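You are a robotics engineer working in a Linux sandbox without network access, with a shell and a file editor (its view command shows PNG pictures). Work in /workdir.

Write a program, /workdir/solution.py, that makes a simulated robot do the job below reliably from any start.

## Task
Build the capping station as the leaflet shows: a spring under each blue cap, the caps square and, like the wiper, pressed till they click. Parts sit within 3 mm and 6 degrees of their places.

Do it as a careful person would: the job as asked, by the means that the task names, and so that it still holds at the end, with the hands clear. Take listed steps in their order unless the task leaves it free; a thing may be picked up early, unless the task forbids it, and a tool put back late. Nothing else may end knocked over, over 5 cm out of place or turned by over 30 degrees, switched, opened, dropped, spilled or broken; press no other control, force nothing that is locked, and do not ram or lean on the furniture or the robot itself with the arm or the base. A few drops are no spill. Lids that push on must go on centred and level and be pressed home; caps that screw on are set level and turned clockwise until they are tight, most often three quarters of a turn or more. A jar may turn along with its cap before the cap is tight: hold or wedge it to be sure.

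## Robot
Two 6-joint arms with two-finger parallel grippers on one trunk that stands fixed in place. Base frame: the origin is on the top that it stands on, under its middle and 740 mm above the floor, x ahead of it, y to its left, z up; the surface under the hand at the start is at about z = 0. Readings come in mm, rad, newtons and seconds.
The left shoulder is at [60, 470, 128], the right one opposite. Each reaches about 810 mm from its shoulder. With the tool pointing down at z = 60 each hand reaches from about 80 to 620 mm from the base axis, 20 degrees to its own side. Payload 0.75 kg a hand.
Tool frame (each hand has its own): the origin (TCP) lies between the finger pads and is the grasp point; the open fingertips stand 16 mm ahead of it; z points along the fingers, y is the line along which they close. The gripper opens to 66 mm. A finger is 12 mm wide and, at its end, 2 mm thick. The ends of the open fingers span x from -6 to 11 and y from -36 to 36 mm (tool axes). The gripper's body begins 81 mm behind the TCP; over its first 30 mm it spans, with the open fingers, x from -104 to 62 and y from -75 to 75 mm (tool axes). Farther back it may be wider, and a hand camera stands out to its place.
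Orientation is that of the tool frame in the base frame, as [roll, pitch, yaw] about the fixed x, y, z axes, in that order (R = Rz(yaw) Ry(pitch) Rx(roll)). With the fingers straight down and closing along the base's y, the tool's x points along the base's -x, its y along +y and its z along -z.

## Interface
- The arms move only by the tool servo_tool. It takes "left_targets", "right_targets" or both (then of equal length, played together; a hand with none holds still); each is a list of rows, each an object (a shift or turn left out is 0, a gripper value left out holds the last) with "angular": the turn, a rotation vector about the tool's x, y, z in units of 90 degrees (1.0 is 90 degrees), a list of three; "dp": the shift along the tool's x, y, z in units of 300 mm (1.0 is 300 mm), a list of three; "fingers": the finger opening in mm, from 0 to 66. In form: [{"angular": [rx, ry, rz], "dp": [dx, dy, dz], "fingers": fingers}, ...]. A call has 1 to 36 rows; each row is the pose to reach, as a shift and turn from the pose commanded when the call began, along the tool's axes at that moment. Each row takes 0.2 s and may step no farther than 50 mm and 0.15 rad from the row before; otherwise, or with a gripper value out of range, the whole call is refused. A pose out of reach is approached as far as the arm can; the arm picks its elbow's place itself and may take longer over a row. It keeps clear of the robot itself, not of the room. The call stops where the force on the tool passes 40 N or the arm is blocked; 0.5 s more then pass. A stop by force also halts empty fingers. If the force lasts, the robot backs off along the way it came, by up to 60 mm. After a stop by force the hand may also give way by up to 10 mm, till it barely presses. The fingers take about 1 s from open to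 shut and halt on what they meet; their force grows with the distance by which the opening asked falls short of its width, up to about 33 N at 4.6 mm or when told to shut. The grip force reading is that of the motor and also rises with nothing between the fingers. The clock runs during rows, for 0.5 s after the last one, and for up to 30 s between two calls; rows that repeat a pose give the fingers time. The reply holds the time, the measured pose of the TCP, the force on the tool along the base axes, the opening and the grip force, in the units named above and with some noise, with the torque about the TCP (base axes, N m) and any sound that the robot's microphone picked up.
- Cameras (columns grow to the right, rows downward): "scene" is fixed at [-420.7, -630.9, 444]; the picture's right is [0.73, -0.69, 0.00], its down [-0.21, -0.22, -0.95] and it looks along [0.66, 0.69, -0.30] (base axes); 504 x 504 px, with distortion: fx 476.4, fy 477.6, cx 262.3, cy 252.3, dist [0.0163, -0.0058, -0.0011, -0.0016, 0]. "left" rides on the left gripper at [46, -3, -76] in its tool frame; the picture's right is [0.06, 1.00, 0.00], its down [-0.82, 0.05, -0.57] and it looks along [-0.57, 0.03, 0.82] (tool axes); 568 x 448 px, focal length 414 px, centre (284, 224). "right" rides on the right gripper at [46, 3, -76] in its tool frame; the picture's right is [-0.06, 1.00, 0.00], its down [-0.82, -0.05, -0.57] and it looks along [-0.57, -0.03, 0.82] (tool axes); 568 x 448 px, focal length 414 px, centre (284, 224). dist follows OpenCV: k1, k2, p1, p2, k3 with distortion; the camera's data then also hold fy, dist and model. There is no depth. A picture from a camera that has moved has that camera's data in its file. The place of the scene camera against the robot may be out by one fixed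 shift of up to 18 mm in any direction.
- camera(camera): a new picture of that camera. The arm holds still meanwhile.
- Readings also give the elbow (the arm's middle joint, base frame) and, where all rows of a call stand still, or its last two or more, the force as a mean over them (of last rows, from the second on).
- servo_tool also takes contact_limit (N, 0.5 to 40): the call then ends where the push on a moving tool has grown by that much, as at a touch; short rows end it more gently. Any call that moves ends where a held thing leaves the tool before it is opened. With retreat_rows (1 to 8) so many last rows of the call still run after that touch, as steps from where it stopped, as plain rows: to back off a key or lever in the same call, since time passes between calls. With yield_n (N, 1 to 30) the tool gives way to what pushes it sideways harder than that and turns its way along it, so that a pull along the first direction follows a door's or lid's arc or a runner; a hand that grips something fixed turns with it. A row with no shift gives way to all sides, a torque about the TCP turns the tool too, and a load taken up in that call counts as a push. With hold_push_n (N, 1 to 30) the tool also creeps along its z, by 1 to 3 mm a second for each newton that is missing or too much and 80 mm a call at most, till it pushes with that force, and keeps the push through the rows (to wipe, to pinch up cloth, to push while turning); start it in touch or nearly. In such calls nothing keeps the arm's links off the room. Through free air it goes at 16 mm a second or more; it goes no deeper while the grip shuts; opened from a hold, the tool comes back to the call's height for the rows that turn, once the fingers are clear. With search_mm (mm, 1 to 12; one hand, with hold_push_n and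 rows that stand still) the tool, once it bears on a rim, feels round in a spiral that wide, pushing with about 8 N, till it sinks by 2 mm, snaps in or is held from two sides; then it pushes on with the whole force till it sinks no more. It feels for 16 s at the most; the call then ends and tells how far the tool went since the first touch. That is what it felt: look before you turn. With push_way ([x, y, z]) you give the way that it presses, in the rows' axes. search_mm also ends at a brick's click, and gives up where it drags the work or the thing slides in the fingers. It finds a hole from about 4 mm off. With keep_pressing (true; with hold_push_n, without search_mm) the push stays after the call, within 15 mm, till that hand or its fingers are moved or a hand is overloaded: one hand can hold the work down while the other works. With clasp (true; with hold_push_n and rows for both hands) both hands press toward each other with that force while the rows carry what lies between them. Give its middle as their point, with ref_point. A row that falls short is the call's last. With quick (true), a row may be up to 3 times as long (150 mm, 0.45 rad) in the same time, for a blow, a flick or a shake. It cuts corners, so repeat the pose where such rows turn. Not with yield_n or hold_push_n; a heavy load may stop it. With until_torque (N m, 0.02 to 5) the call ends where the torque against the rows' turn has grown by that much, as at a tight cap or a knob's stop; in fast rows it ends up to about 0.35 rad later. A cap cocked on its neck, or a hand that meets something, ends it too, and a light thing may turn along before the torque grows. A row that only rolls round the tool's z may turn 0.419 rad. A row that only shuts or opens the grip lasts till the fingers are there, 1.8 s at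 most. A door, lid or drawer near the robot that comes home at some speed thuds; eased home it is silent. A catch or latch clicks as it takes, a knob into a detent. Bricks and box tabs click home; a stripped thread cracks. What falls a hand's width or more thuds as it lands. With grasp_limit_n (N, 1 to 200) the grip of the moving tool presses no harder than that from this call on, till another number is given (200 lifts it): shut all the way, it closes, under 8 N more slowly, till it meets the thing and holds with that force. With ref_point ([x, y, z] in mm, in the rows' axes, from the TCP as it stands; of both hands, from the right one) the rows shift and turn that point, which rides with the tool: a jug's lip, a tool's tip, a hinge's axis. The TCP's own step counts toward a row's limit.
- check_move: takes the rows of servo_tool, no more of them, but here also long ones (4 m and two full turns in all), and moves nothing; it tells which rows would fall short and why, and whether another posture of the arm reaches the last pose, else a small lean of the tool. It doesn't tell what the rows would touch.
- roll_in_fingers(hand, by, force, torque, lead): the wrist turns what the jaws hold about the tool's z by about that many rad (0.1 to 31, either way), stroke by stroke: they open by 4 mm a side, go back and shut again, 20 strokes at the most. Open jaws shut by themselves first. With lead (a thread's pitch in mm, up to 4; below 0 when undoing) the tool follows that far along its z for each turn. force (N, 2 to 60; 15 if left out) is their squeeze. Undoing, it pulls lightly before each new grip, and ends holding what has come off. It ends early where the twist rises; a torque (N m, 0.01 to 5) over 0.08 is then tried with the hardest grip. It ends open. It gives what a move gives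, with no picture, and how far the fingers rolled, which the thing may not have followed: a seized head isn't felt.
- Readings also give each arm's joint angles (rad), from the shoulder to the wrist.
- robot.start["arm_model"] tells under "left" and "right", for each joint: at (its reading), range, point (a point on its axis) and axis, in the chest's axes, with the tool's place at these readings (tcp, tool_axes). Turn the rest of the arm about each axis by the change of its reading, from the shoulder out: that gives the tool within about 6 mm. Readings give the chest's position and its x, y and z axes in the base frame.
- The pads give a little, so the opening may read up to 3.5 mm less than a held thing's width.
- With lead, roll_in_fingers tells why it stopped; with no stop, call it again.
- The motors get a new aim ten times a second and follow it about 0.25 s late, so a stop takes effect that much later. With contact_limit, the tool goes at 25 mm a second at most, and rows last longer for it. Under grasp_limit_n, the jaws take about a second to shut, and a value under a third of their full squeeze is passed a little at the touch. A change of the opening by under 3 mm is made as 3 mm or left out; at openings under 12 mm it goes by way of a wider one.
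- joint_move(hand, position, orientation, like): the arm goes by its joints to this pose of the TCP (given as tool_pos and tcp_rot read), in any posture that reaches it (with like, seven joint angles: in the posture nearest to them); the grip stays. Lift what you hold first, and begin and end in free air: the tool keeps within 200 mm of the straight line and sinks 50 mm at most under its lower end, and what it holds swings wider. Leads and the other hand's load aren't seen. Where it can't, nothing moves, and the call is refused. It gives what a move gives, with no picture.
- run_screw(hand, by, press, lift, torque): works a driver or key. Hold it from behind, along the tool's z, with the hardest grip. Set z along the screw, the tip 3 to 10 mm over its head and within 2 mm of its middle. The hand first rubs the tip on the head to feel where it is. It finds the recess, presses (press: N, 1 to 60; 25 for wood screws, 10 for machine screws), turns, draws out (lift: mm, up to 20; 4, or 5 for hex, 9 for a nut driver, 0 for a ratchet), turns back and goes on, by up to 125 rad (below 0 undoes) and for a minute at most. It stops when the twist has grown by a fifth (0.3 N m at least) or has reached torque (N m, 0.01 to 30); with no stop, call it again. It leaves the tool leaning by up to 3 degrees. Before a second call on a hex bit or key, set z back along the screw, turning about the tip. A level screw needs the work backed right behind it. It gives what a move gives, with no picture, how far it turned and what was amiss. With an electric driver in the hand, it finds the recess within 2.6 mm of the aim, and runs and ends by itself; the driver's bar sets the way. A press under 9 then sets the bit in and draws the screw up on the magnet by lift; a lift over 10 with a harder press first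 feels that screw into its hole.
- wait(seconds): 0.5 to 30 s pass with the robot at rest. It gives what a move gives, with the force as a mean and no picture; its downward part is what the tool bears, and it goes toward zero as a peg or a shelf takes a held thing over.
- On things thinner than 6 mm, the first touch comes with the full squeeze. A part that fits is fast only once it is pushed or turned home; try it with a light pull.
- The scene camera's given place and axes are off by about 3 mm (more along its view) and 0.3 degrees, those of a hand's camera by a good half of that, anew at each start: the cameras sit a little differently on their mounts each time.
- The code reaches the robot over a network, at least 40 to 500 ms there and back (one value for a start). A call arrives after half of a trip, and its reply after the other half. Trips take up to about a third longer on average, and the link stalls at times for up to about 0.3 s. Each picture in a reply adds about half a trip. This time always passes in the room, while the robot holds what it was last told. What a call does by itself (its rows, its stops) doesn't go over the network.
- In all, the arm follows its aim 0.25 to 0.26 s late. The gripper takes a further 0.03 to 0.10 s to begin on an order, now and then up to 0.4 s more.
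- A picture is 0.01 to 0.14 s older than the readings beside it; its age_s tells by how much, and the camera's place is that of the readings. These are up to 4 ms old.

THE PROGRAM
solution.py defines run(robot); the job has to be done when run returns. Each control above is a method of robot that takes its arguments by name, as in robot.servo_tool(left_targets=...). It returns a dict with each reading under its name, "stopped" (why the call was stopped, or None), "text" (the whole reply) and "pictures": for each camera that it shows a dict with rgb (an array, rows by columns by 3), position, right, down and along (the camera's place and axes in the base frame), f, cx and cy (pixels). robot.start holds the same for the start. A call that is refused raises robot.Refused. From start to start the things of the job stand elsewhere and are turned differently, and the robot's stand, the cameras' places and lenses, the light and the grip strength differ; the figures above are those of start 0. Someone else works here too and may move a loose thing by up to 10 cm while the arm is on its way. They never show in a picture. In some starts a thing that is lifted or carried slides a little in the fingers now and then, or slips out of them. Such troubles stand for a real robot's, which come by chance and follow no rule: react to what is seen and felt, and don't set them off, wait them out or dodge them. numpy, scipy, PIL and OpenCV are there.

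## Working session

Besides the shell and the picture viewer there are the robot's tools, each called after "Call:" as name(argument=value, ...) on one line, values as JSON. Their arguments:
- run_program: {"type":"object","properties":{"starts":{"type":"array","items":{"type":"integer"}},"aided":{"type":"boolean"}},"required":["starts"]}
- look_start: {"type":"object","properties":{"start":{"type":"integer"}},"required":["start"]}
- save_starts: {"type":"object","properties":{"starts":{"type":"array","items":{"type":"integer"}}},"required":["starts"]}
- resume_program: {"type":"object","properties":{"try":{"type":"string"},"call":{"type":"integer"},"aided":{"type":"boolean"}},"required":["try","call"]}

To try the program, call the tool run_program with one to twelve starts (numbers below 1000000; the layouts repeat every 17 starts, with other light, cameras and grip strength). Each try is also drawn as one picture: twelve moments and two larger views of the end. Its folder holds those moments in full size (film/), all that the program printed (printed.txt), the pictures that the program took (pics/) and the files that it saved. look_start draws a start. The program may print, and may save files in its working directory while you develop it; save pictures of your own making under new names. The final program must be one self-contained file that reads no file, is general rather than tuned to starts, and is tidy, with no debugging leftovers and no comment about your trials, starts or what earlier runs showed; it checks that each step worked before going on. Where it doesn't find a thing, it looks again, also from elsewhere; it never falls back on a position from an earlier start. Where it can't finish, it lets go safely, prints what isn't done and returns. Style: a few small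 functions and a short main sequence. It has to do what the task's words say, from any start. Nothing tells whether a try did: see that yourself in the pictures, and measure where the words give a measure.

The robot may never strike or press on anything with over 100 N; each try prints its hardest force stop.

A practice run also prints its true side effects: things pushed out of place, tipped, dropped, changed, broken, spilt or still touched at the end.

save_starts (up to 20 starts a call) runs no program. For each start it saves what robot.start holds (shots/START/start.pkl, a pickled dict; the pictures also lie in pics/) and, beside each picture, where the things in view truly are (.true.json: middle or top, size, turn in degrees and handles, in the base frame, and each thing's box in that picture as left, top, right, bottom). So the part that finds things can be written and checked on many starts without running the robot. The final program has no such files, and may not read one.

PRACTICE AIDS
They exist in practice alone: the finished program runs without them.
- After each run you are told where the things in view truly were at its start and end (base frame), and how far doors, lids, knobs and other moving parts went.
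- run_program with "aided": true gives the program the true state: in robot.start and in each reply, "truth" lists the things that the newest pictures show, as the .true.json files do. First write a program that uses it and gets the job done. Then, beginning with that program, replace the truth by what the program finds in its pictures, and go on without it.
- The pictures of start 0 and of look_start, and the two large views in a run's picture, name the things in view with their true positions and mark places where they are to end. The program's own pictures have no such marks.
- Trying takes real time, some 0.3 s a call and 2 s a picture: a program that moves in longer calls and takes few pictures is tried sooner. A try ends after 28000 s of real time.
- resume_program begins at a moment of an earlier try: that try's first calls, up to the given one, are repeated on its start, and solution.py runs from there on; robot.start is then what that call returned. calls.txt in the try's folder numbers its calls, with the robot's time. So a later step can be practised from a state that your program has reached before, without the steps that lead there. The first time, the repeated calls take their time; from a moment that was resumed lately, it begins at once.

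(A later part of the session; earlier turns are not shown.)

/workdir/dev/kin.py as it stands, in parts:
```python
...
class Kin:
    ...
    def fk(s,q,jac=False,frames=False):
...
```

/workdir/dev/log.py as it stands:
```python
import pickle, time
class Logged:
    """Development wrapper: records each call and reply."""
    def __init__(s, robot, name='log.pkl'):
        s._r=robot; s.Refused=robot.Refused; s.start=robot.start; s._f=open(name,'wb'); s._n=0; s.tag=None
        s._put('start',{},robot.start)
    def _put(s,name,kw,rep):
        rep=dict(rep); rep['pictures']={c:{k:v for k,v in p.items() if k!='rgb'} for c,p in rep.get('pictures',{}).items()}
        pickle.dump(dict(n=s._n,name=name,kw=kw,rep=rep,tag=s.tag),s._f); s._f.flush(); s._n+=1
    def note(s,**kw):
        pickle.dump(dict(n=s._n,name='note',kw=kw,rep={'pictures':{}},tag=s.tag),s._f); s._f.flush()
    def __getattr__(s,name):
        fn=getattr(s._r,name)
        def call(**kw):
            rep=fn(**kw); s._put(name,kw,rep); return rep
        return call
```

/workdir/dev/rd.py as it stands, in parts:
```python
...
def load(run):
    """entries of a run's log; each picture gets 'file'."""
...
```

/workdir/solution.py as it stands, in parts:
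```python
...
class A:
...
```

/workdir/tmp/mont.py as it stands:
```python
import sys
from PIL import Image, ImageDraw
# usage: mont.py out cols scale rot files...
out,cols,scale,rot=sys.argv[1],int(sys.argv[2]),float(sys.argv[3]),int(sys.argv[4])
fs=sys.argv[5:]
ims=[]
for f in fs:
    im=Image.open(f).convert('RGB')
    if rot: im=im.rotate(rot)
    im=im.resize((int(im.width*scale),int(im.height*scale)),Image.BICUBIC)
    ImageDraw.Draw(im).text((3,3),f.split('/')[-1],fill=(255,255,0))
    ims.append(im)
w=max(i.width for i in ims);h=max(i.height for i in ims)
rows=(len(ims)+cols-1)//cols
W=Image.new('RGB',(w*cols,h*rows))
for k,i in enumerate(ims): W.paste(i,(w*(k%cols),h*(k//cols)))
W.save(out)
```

View /workdir/tmp/a.png

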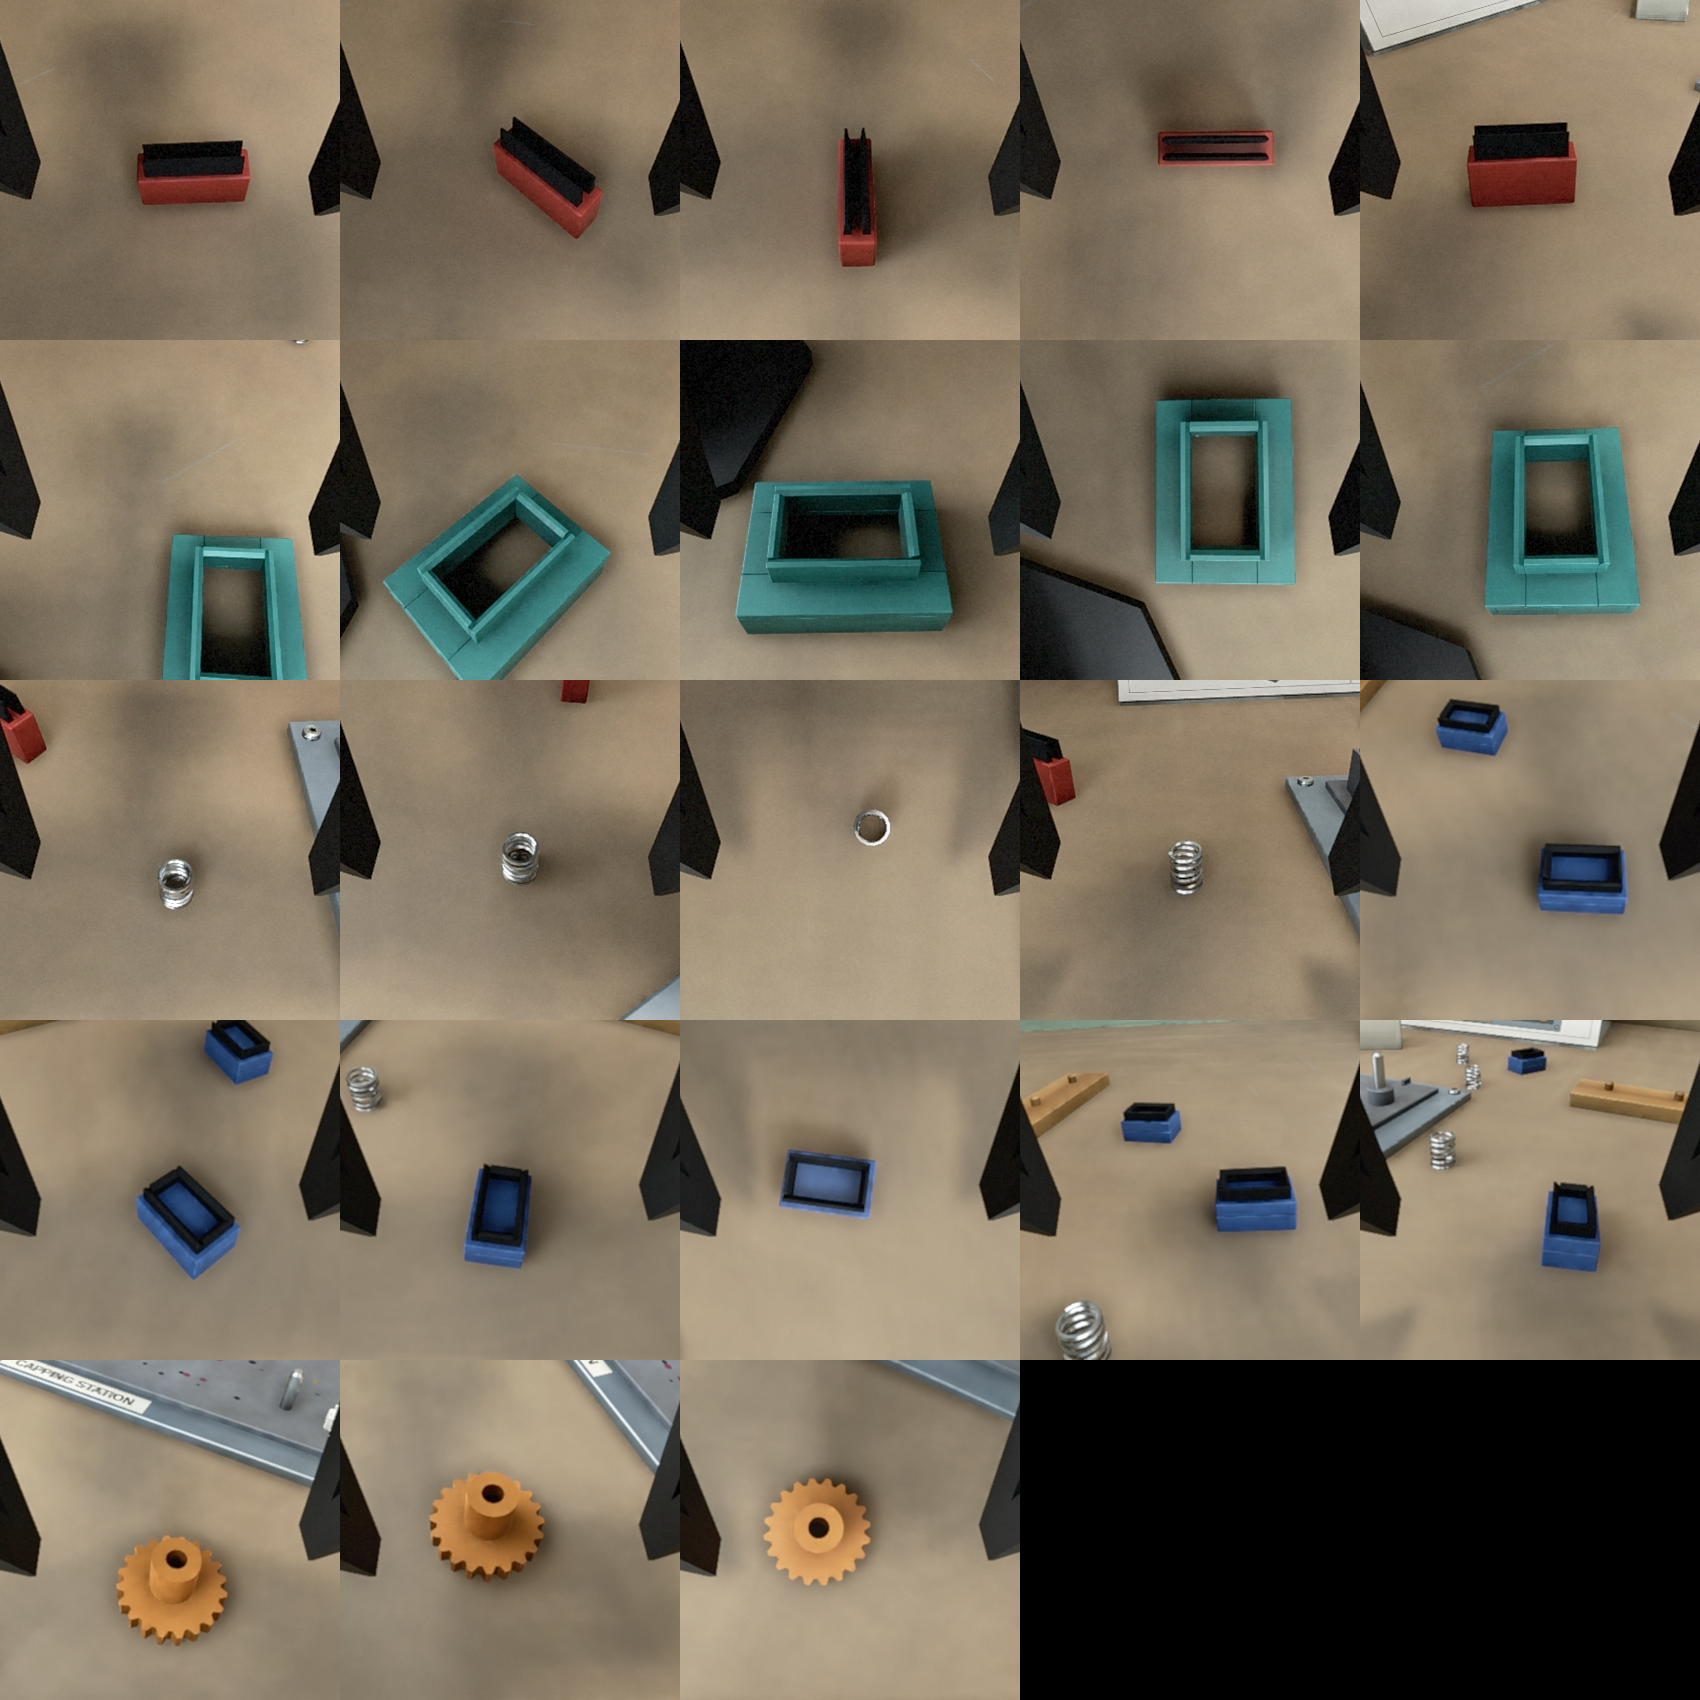

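```bash
cd /workdir; ls runs/003_start0/pics/*.png; python tmp/mont.py tmp/a.png 3 1 180 $(ls runs/003_start0/pics/*left.png | head -12)
```

```text
runs/003_start0/pics/000_left.png
runs/003_start0/pics/000_right.png
runs/003_start0/pics/000_scene.png
runs/003_start0/pics/003_left.png
runs/003_start0/pics/005_left.png
runs/003_start0/pics/008_left.png
runs/003_start0/pics/010_left.png
runs/003_start0/pics/012_left.png
runs/003_start0/pics/015_left.png
runs/003_start0/pics/017_left.png
runs/003_start0/pics/019_left.png
runs/003_start0/pics/022_left.png
runs/003_start0/pics/024_left.png
runs/003_start0/pics/026_left.png
runs/003_start0/pics/027_scene.png
```

View /workdir/tmp/a.png

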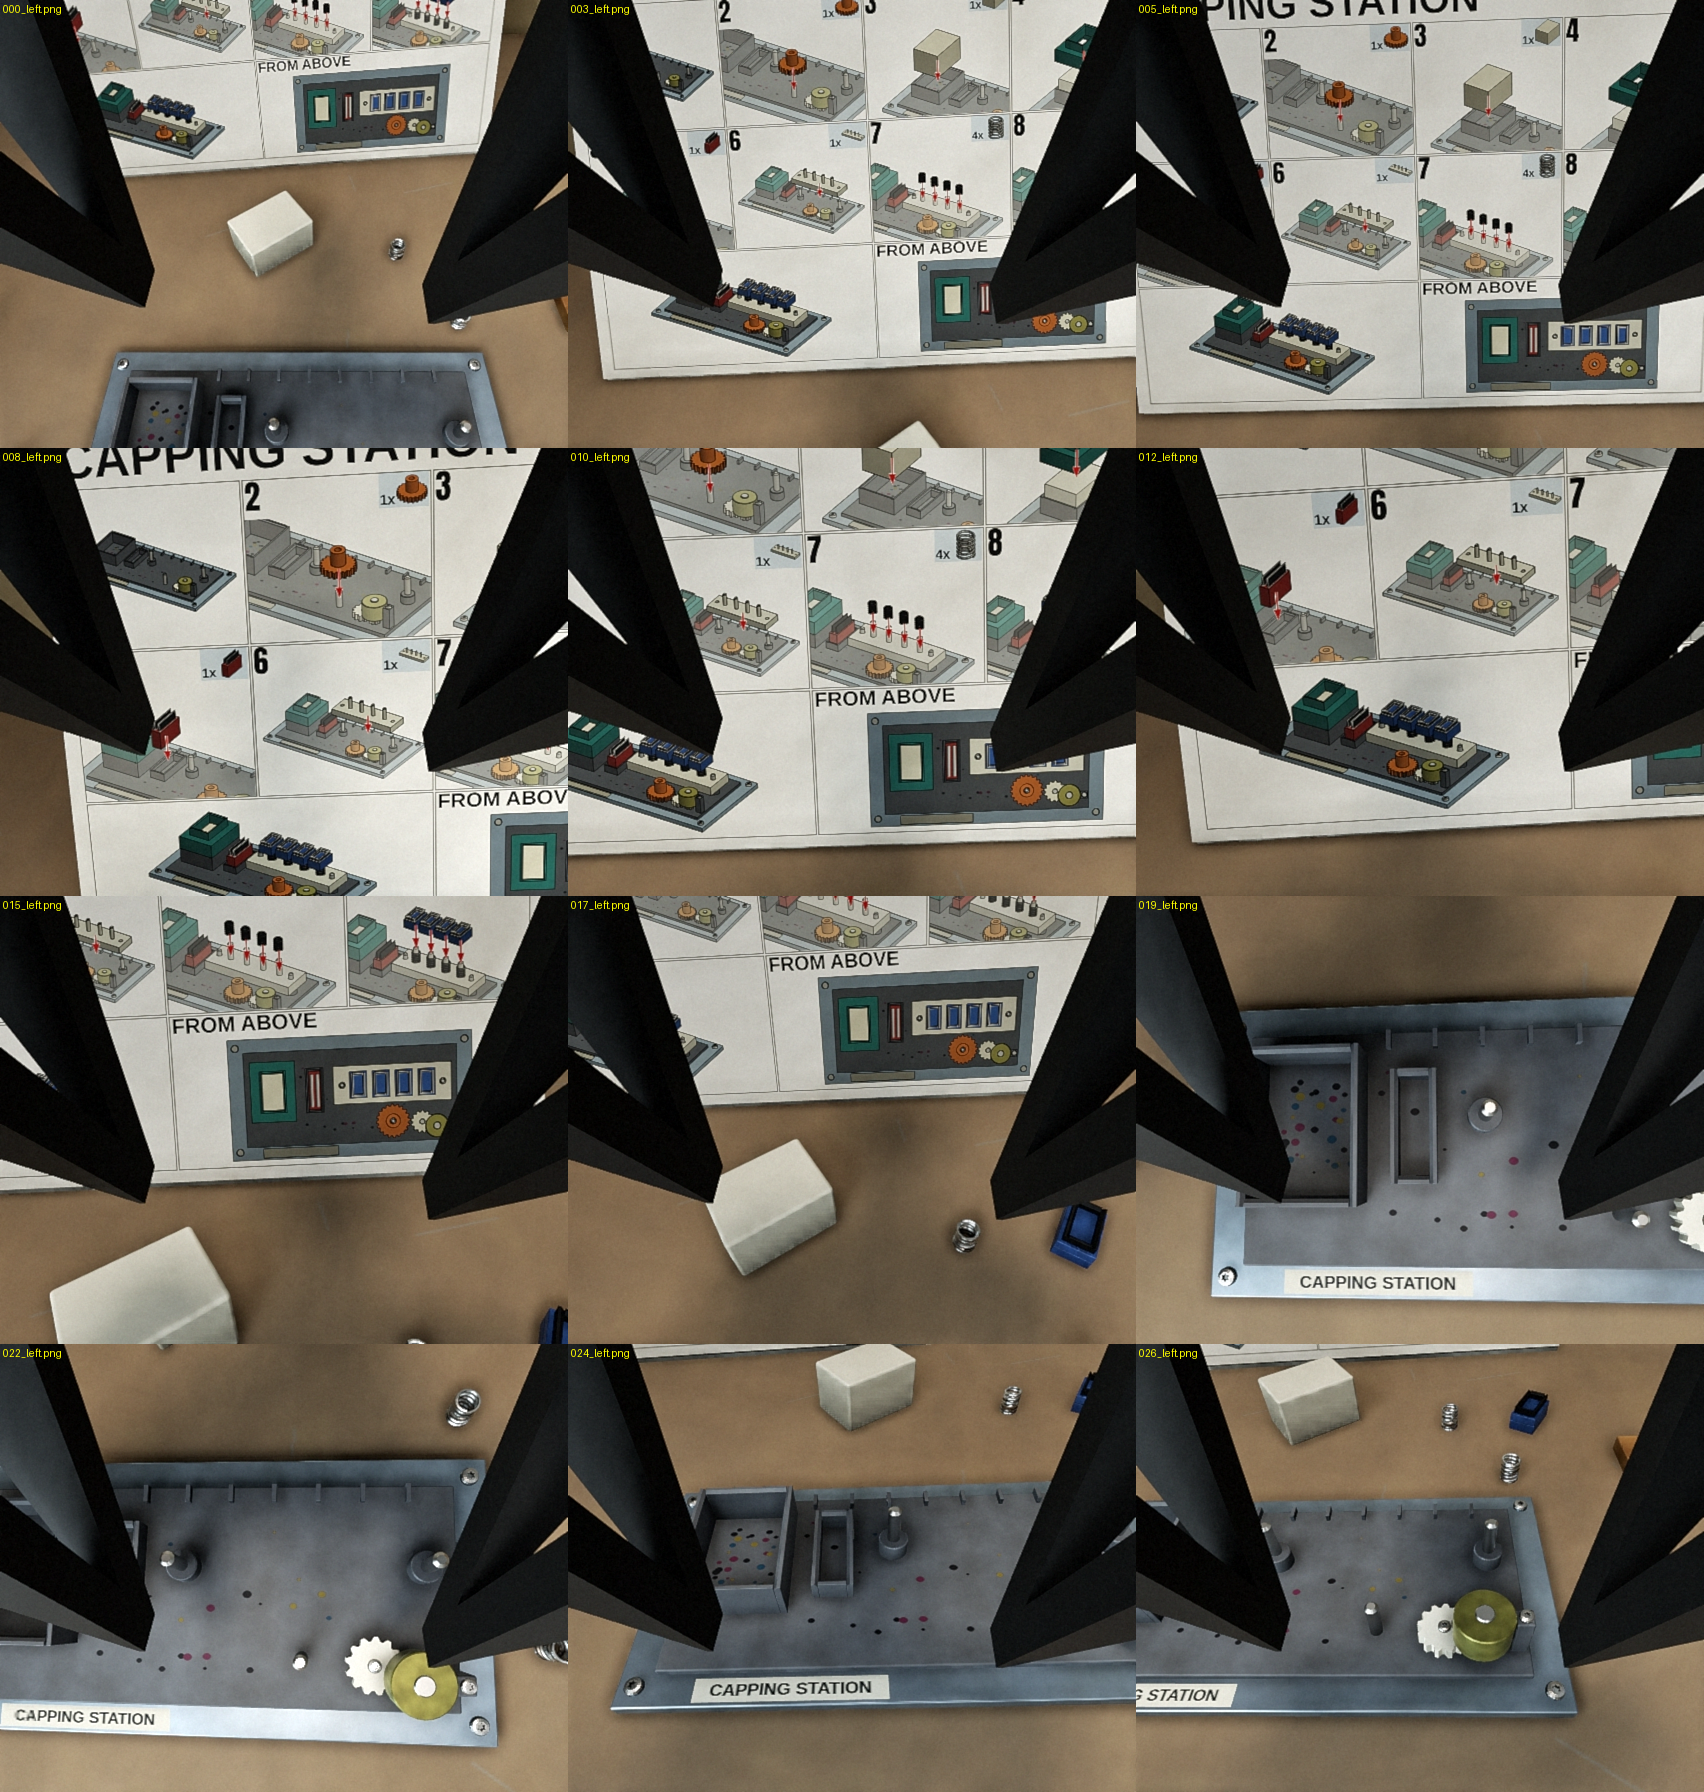

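```bash
cd /workdir; cat > tmp/st.py <<'E'
import sys; sys.path.insert(0,'/workdir/dev')
import pickle; from kin import *
np.set_printoptions(precision=2,suppress=True,linewidth=200)
for s in range(17):
    d=pickle.load(open(f'shots/{s}/start.pkl','rb'))
    print(s,[ (np.round(d[h+'_tool_pos']).astype(int).tolist(),np.round(d[h+'_tcp_rot'],1).tolist()) for h in('left','right')],d['chest position'],np.round(d['pictures']['scene']['position']))
d=pickle.load(open(f'shots/0/start.pkl','rb'))
print(d['arm_model']['left']); print(d['arm_model']['right']['range'])
print(d['text'][:1500])
for h in('left','right'):
  k=Kin(d,h); print(k.fk(np.zeros(6),frames=True))
E
python tmp/st.py
```

```text
0 [([287, 12, 219], [3.1, -0.0, 3.1]), ([332, -299, 292], [-3.1, -0.0, -3.1])] [0.1, 0.1, 127.9] [-421. -631.  444.]
1 [([342, 88, 221], [3.1, -0.0, 3.1]), ([341, -241, 222], [-3.1, -0.0, 3.1])] [0.1, 0.0, 128.1] [ -681. -1204.   783.]
2 [([349, 48, 220], [3.1, -0.0, 3.1]), ([282, -214, 292], [-3.1, -0.0, -3.1])] [0.1, 0.1, 128.0] [ 117. -854.  403.]
3 [([352, 224, 221], [3.1, -0.0, 3.1]), ([340, -86, 220], [-3.1, -0.0, -3.1])] [-0.0, -0.2, 127.9] [ -773. -1156.   855.]
4 [([287, 24, 219], [3.1, -0.0, 3.1]), ([431, -389, 245], [-3.1, -0.0, -3.1])] [0.1, 0.1, 127.9] [  41. -939.  336.]
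5 [([344, 78, 220], [3.1, -0.0, 3.1]), ([319, -148, 221], [-3.1, -0.0, -3.1])] [0.1, 0.1, 128.0] [-491. -524.  491.]
6 [([351, 38, 219], [3.1, -0.0, 3.1]), ([348, -312, 223], [-3.1, -0.0, -3.1])] [-0.1, -0.1, 128.0] [ -125. -1130.   492.]
7 [([350, 42, 219], [3.1, -0.0, 3.1]), ([305, -181, 282], [-3.1, -0.0, -3.1])] [-0.1, 0.2, 127.9] [ 131. -821.  456.]
8 [([395, 469, 202], [3.1, -0.0, 3.1]), ([288, -304, 331], [-3.1, -0.0, -3.1])] [-0.2, -0.0, 128.1] [-124.  -38. 1058.]
9 [([344, 76, 220], [3.1, -0.0, 3.1]), ([312, -164, 266], [-3.1, -0.0, -3.1])] [-0.2, -0.2, 127.9] [-640. -800. 1351.]
10 [([343, 84, 242], [3.1, -0.0, 3.1]), ([310, -280, 281], [-3.1, -0.0, -3.1])] [0.1, 0.1, 127.9] [  -5. -836.  372.]
11 [([394, 469, 202], [3.1, -0.0, -3.1]), ([280, -311, 320], [-3.1, -0.0, -3.1])] [0.1, 0.0, 128.0] [ -38. -853.  460.]
12 [([288, 27, 260], [3.1, -0.0, 3.1]), ([302, -290, 270], [-3.1, -0.0, -3.1])] [0.0, -0.1, 127.9] [  93.    7. 1031.]
13 [([319, 151, 222], [3.1, -0.0, 3.1]), ([365, -201, 222], [-3.1, -0.0, -3.1])] [0.0, -0.2, 128.0] [-462. -671.  387.]
14 [([350, 42, 220], [3.1, -0.0, 3.1]), ([286, -208, 306], [-3.1, -0.0, -3.1])] [-0.2, 0.0, 128.0] [  -99. -1248.   417.]
15 [([396, 471, 266], [-3.1, -0.0, 3.1]), ([336, -429, 272], [-3.1, -0.0, -3.1])] [-0.1, -0.2, 128.0] [-413. -604.  554.]
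16 [([343, 86, 254], [3.1, -0.0, 3.1]), ([283, -212, 283], [-3.1, -0.0, -3.1])] [0.0, 0.0, 128.0] [ -394. -1027.   506.]
{'at': [1.11055, 0.65467, 0.0, 0.61366, 0.00105, 1.89752, 1.102], 'range': [[-3.05433, 3.05433], [-1.81514, 1.22173], [0.0, 0.0], [0.03491, 3.10669], [-3.05433, 3.05433], [-1.8326, 2.19911], [-3.05433, 3.05433]], 'point': [[60.0, 470.0, -48.0], [60.0, 470.0, 0.0], [60.0, 470.0, 0.0], [162.1, 264.0, 201.7], [246.9, 93.0, 261.3], [289.3, 7.4, 291.1], [288.1, 9.6, 186.4]], 'axis': [[0.0, 0.0, -1.0], [0.896, 0.4442, 0.0], [0.0, 0.0, 0.0], [0.896, 0.4442, 0.0], [-0.424, 0.8553, -0.2979], [0.8961, 0.4439, -0.0011], [0.0117, -0.0212, 0.9997]], 'slides': [False, False, False, False, False, False, False], 'tcp': [287.1, 11.7, 91.4], 'tool_axes': [[-0.9999, 0.008, 0.0111], [0.0082, 0.9997, 0.0211], [-0.0109, 0.0212, -0.9997]]}
[[-3.05433, 3.05433], [-1.81514, 1.22173], [0.0, 0.0], [0.03491, 3.10669], [-3.05433, 3.05433], [-1.8326, 2.19911], [-3.05433, 3.05433]]
clock: 0.0
left_tool_pos: [287.1, 11.5, 219.3]
left_tcp_rot: [3.12, -0.011, 3.133]
left_wrist_force: [-1.0, -0.2, -0.2]
left_moment: [0.01, 0.02, 0.01]
left_opening: 65.9
left_finger_force: 0.0
left_joint angles: [1.11, 0.654, 0.0, 0.614, 0.002, 1.897, 1.101]
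left_elbow: [161.9, 263.9, 330.1]
right_tool_pos: [332.4, -299.0, 292.4]
right_tcp_rot: [-3.137, -0.016, -3.138]
right_wrist_force: [-0.3, 0.0, -1.2]
right_moment: [-0.01, -0.03, 0.03]
right_opening: 65.9
right_finger_force: 0.1
right_joint angles: [0.559, -0.094, 0.0, 1.466, 0.005, 1.787, 0.555]
right_elbow: [86.1, -453.9, 432.1]
chest position: [0.1, 0.1, 127.9]
chest axes: [[1.0, -0.0002, 0.0], [0.0002, 1.0, 0.0], [0.0, 0.0, 1.0]]
(array([[  1.  ,   0.  ,  -0.  , 119.38],
       [ -0.  ,   1.  ,   0.  , 470.08],
       [  0.  ,  -0.  ,   1.  , 927.78],
       [  0.  ,   0.  ,   0.  ,   1.  ]]), array([[ 60.  , 470.  ,  80.  ],
       [ 60.  , 470.  , 128.  ],
       [119.56, 469.98, 427.99],
       [119.53, 470.  , 627.95],
       [119.53, 469.97, 728.02],
       [119.5 , 469.99, 832.75]]), array([[ 0.,  0., -1.],
       [-0.,  1.,  0.],
       [-0.,  1., -0.],
       [ 0.,  0., -1.],
       [ 0.,  1., -0.],
       [ 0., -0., -1.]]))
(array([[   1.  ,   -0.  ,   -0.  ,  119.52],
       [   0.  ,    1.  ,   -0.  , -470.09],
       [   0.  ,    0.  ,    1.  ,  927.74],
       [   0.  ,    0.  ,    0.  ,    1.  ]]), array([[  60.  , -470.  ,   80.  ],
       [  60.  , -470.  ,  128.  ],
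       [ 119.55, -470.02,  428.02],
       [ 119.59, -470.05,  628.04],
       [ 119.55, -470.04,  728.01],
       [ 119.5 , -470.05,  832.73]]), array([[ 0.,  0.,  1.],
       [ 0.,  1.,  0.],
       [ 0.,  1.,  0.],
       [ 0., -0.,  1.],
       [-0.,  1.,  0.],
       [ 0., -0.,  1.]]))
```

```bash
cd /workdir; mkdir -p src; cat > src/a_geom.py <<'E'
"""Builds the capping station with two arms, guided by their hand cameras. Units: mm, rad, N."""
import itertools

import cv2
import numpy as np
from scipy.optimize import least_squares
from scipy.spatial.transform import Rotation


class Trouble(Exception):
    """A step did not work out."""


# ---------------------------------------------------------------- poses (4 x 4 matrices)

def pose(shift=(0, 0, 0), turn=(0, 0, 0)):
    """The pose with this origin and this rotation vector."""
    m = np.eye(4)
    m[:3, :3] = cv2.Rodrigues(np.array(turn, float))[0]
    m[:3, 3] = shift
    return m


def shift(x=0.0, y=0.0, z=0.0):
    return pose((x, y, z))


def about_y(angle):
    return pose(turn=(0, angle, 0))


def about_z(angle):
    return pose(turn=(0, 0, angle))


def inv(m):
    out = np.eye(4)
    out[:3, :3] = m[:3, :3].T
    out[:3, 3] = -m[:3, 3] @ m[:3, :3]
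    return out


def apply(m, points):
    return np.asarray(points) @ m[:3, :3].T + m[:3, 3]


def twist(m):
    """Shift and rotation vector of a pose, as six numbers."""
    return np.r_[m[:3, 3], Rotation.from_matrix(m[:3, :3]).as_rotvec()]


def untwist(v):
    return pose(v[:3], v[3:])


def yaw_of(m):
    return np.arctan2(m[1, 0], m[0, 0])


norm = np.linalg.norm
deg = np.radians
DOWN = about_y(np.pi)
E
cat > dev/exp4.py <<'E'
UPPER, ELBOW_SET, FORE, HAND = 300.0, 59.5, 300.0, 199.8
class Arm:
    def __init__(s,robot,name):
        s.robot,s.name=robot,name; s.shoulder=np.array([60,470 if name=='left' else -470,128.]); s.read(robot.start); s.aim=s.q
    def fk(s,q):
        return pose(s.shoulder,(0,0,q[0]))@about_y(q[1])@pose((ELBOW_SET,0,UPPER),(0,q[2],0))@pose((0,0,FORE),(0,0,q[3]))@about_y(q[4])@pose((0,0,HAND),(0,0,q[5]))
    def ik(s,m):
        w=m[:3,3]-HAND*m[:3,2]-s.shoulder; az=np.arctan2(w[1],w[0]); r=np.hypot(w[0],w[1]); d=norm(w); L=np.hypot(UPPER,ELBOW_SET)
        a=np.arctan2(r,w[2])-np.arccos((L*L+d*d-FORE**2)/(2*L*d)); b=np.arctan2(r-L*np.sin(a),w[2]-L*np.cos(a)); q1=a-np.arctan2(ELBOW_SET,UPPER)
        R=about_y(-b)@about_z(-az)@m
        return np.array([az,q1,b-q1,np.arctan2(R[1,2],R[0,2]),np.arccos(R[2,2]),np.arctan2(R[2,1],-R[2,0])])
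    def read(s,rep):
        s.rep=rep; s.q=s.ik(pose(rep[s.name+'_tool_pos'],Rotation.from_euler('xyz',rep[s.name+'_tcp_rot']).as_rotvec()))
    def go(s,m,f=None):
        q=s.ik(m); n=int(max(1,np.ceil(abs(q-s.aim).sum()/.13),np.ceil(norm(m[:3,3]-s.fk(s.aim)[:3,3])/30))); path=[s.aim+(q-s.aim)*i/n for i in range(1,n+1)]
        for i in range(0,n,36):
            E=inv(s.fk(s.aim)); rows=[twist(E@s.fk(p)) for p in path[i:i+36]]
            s.read(s.robot.servo_tool(**{s.name+'_targets':[dict(dp=list(r[:3]/300),angular=list(r[3:]/(np.pi/2)),**({} if f is None else dict(fingers=f))) for r in rows]})); s.aim=path[i:i+36][-1]
        print(s.name,np.round(m[:3,3]),np.round(s.q-q,3),s.rep['stopped'],'short' in s.rep['text'])
def run(robot):
    robot=Logged(robot); A={h:Arm(robot,h) for h in('left','right')}
    def fan(a,az,r): return pose(a.shoulder*[1,1,0],(0,0,-np.sign(a.shoulder[1])*deg(az)))@shift(r,0,265)@about_y(deg(20))@DOWN
    for a in A.values(): a.go(fan(a,0,270))
    robot.tag='survey'
    for a in A.values():
        for az,r in((0,270),(30,270),(45,440),(72,450),(90,270),(60,270)):
            a.go(fan(a,az,r)); robot.camera(camera=a.name)
        a.go(fan(a,0,270))
E
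cat > dev/mk.sh <<'E'
#!/bin/bash
# mk.sh files... -> solution.py
cd /workdir; cat "$@" > solution.py; python -m py_compile solution.py && wc -l solution.py
E
chmod +x dev/mk.sh; dev/mk.sh src/a_geom.py dev/log.py dev/exp4.py
```

```text
106 solution.py
```

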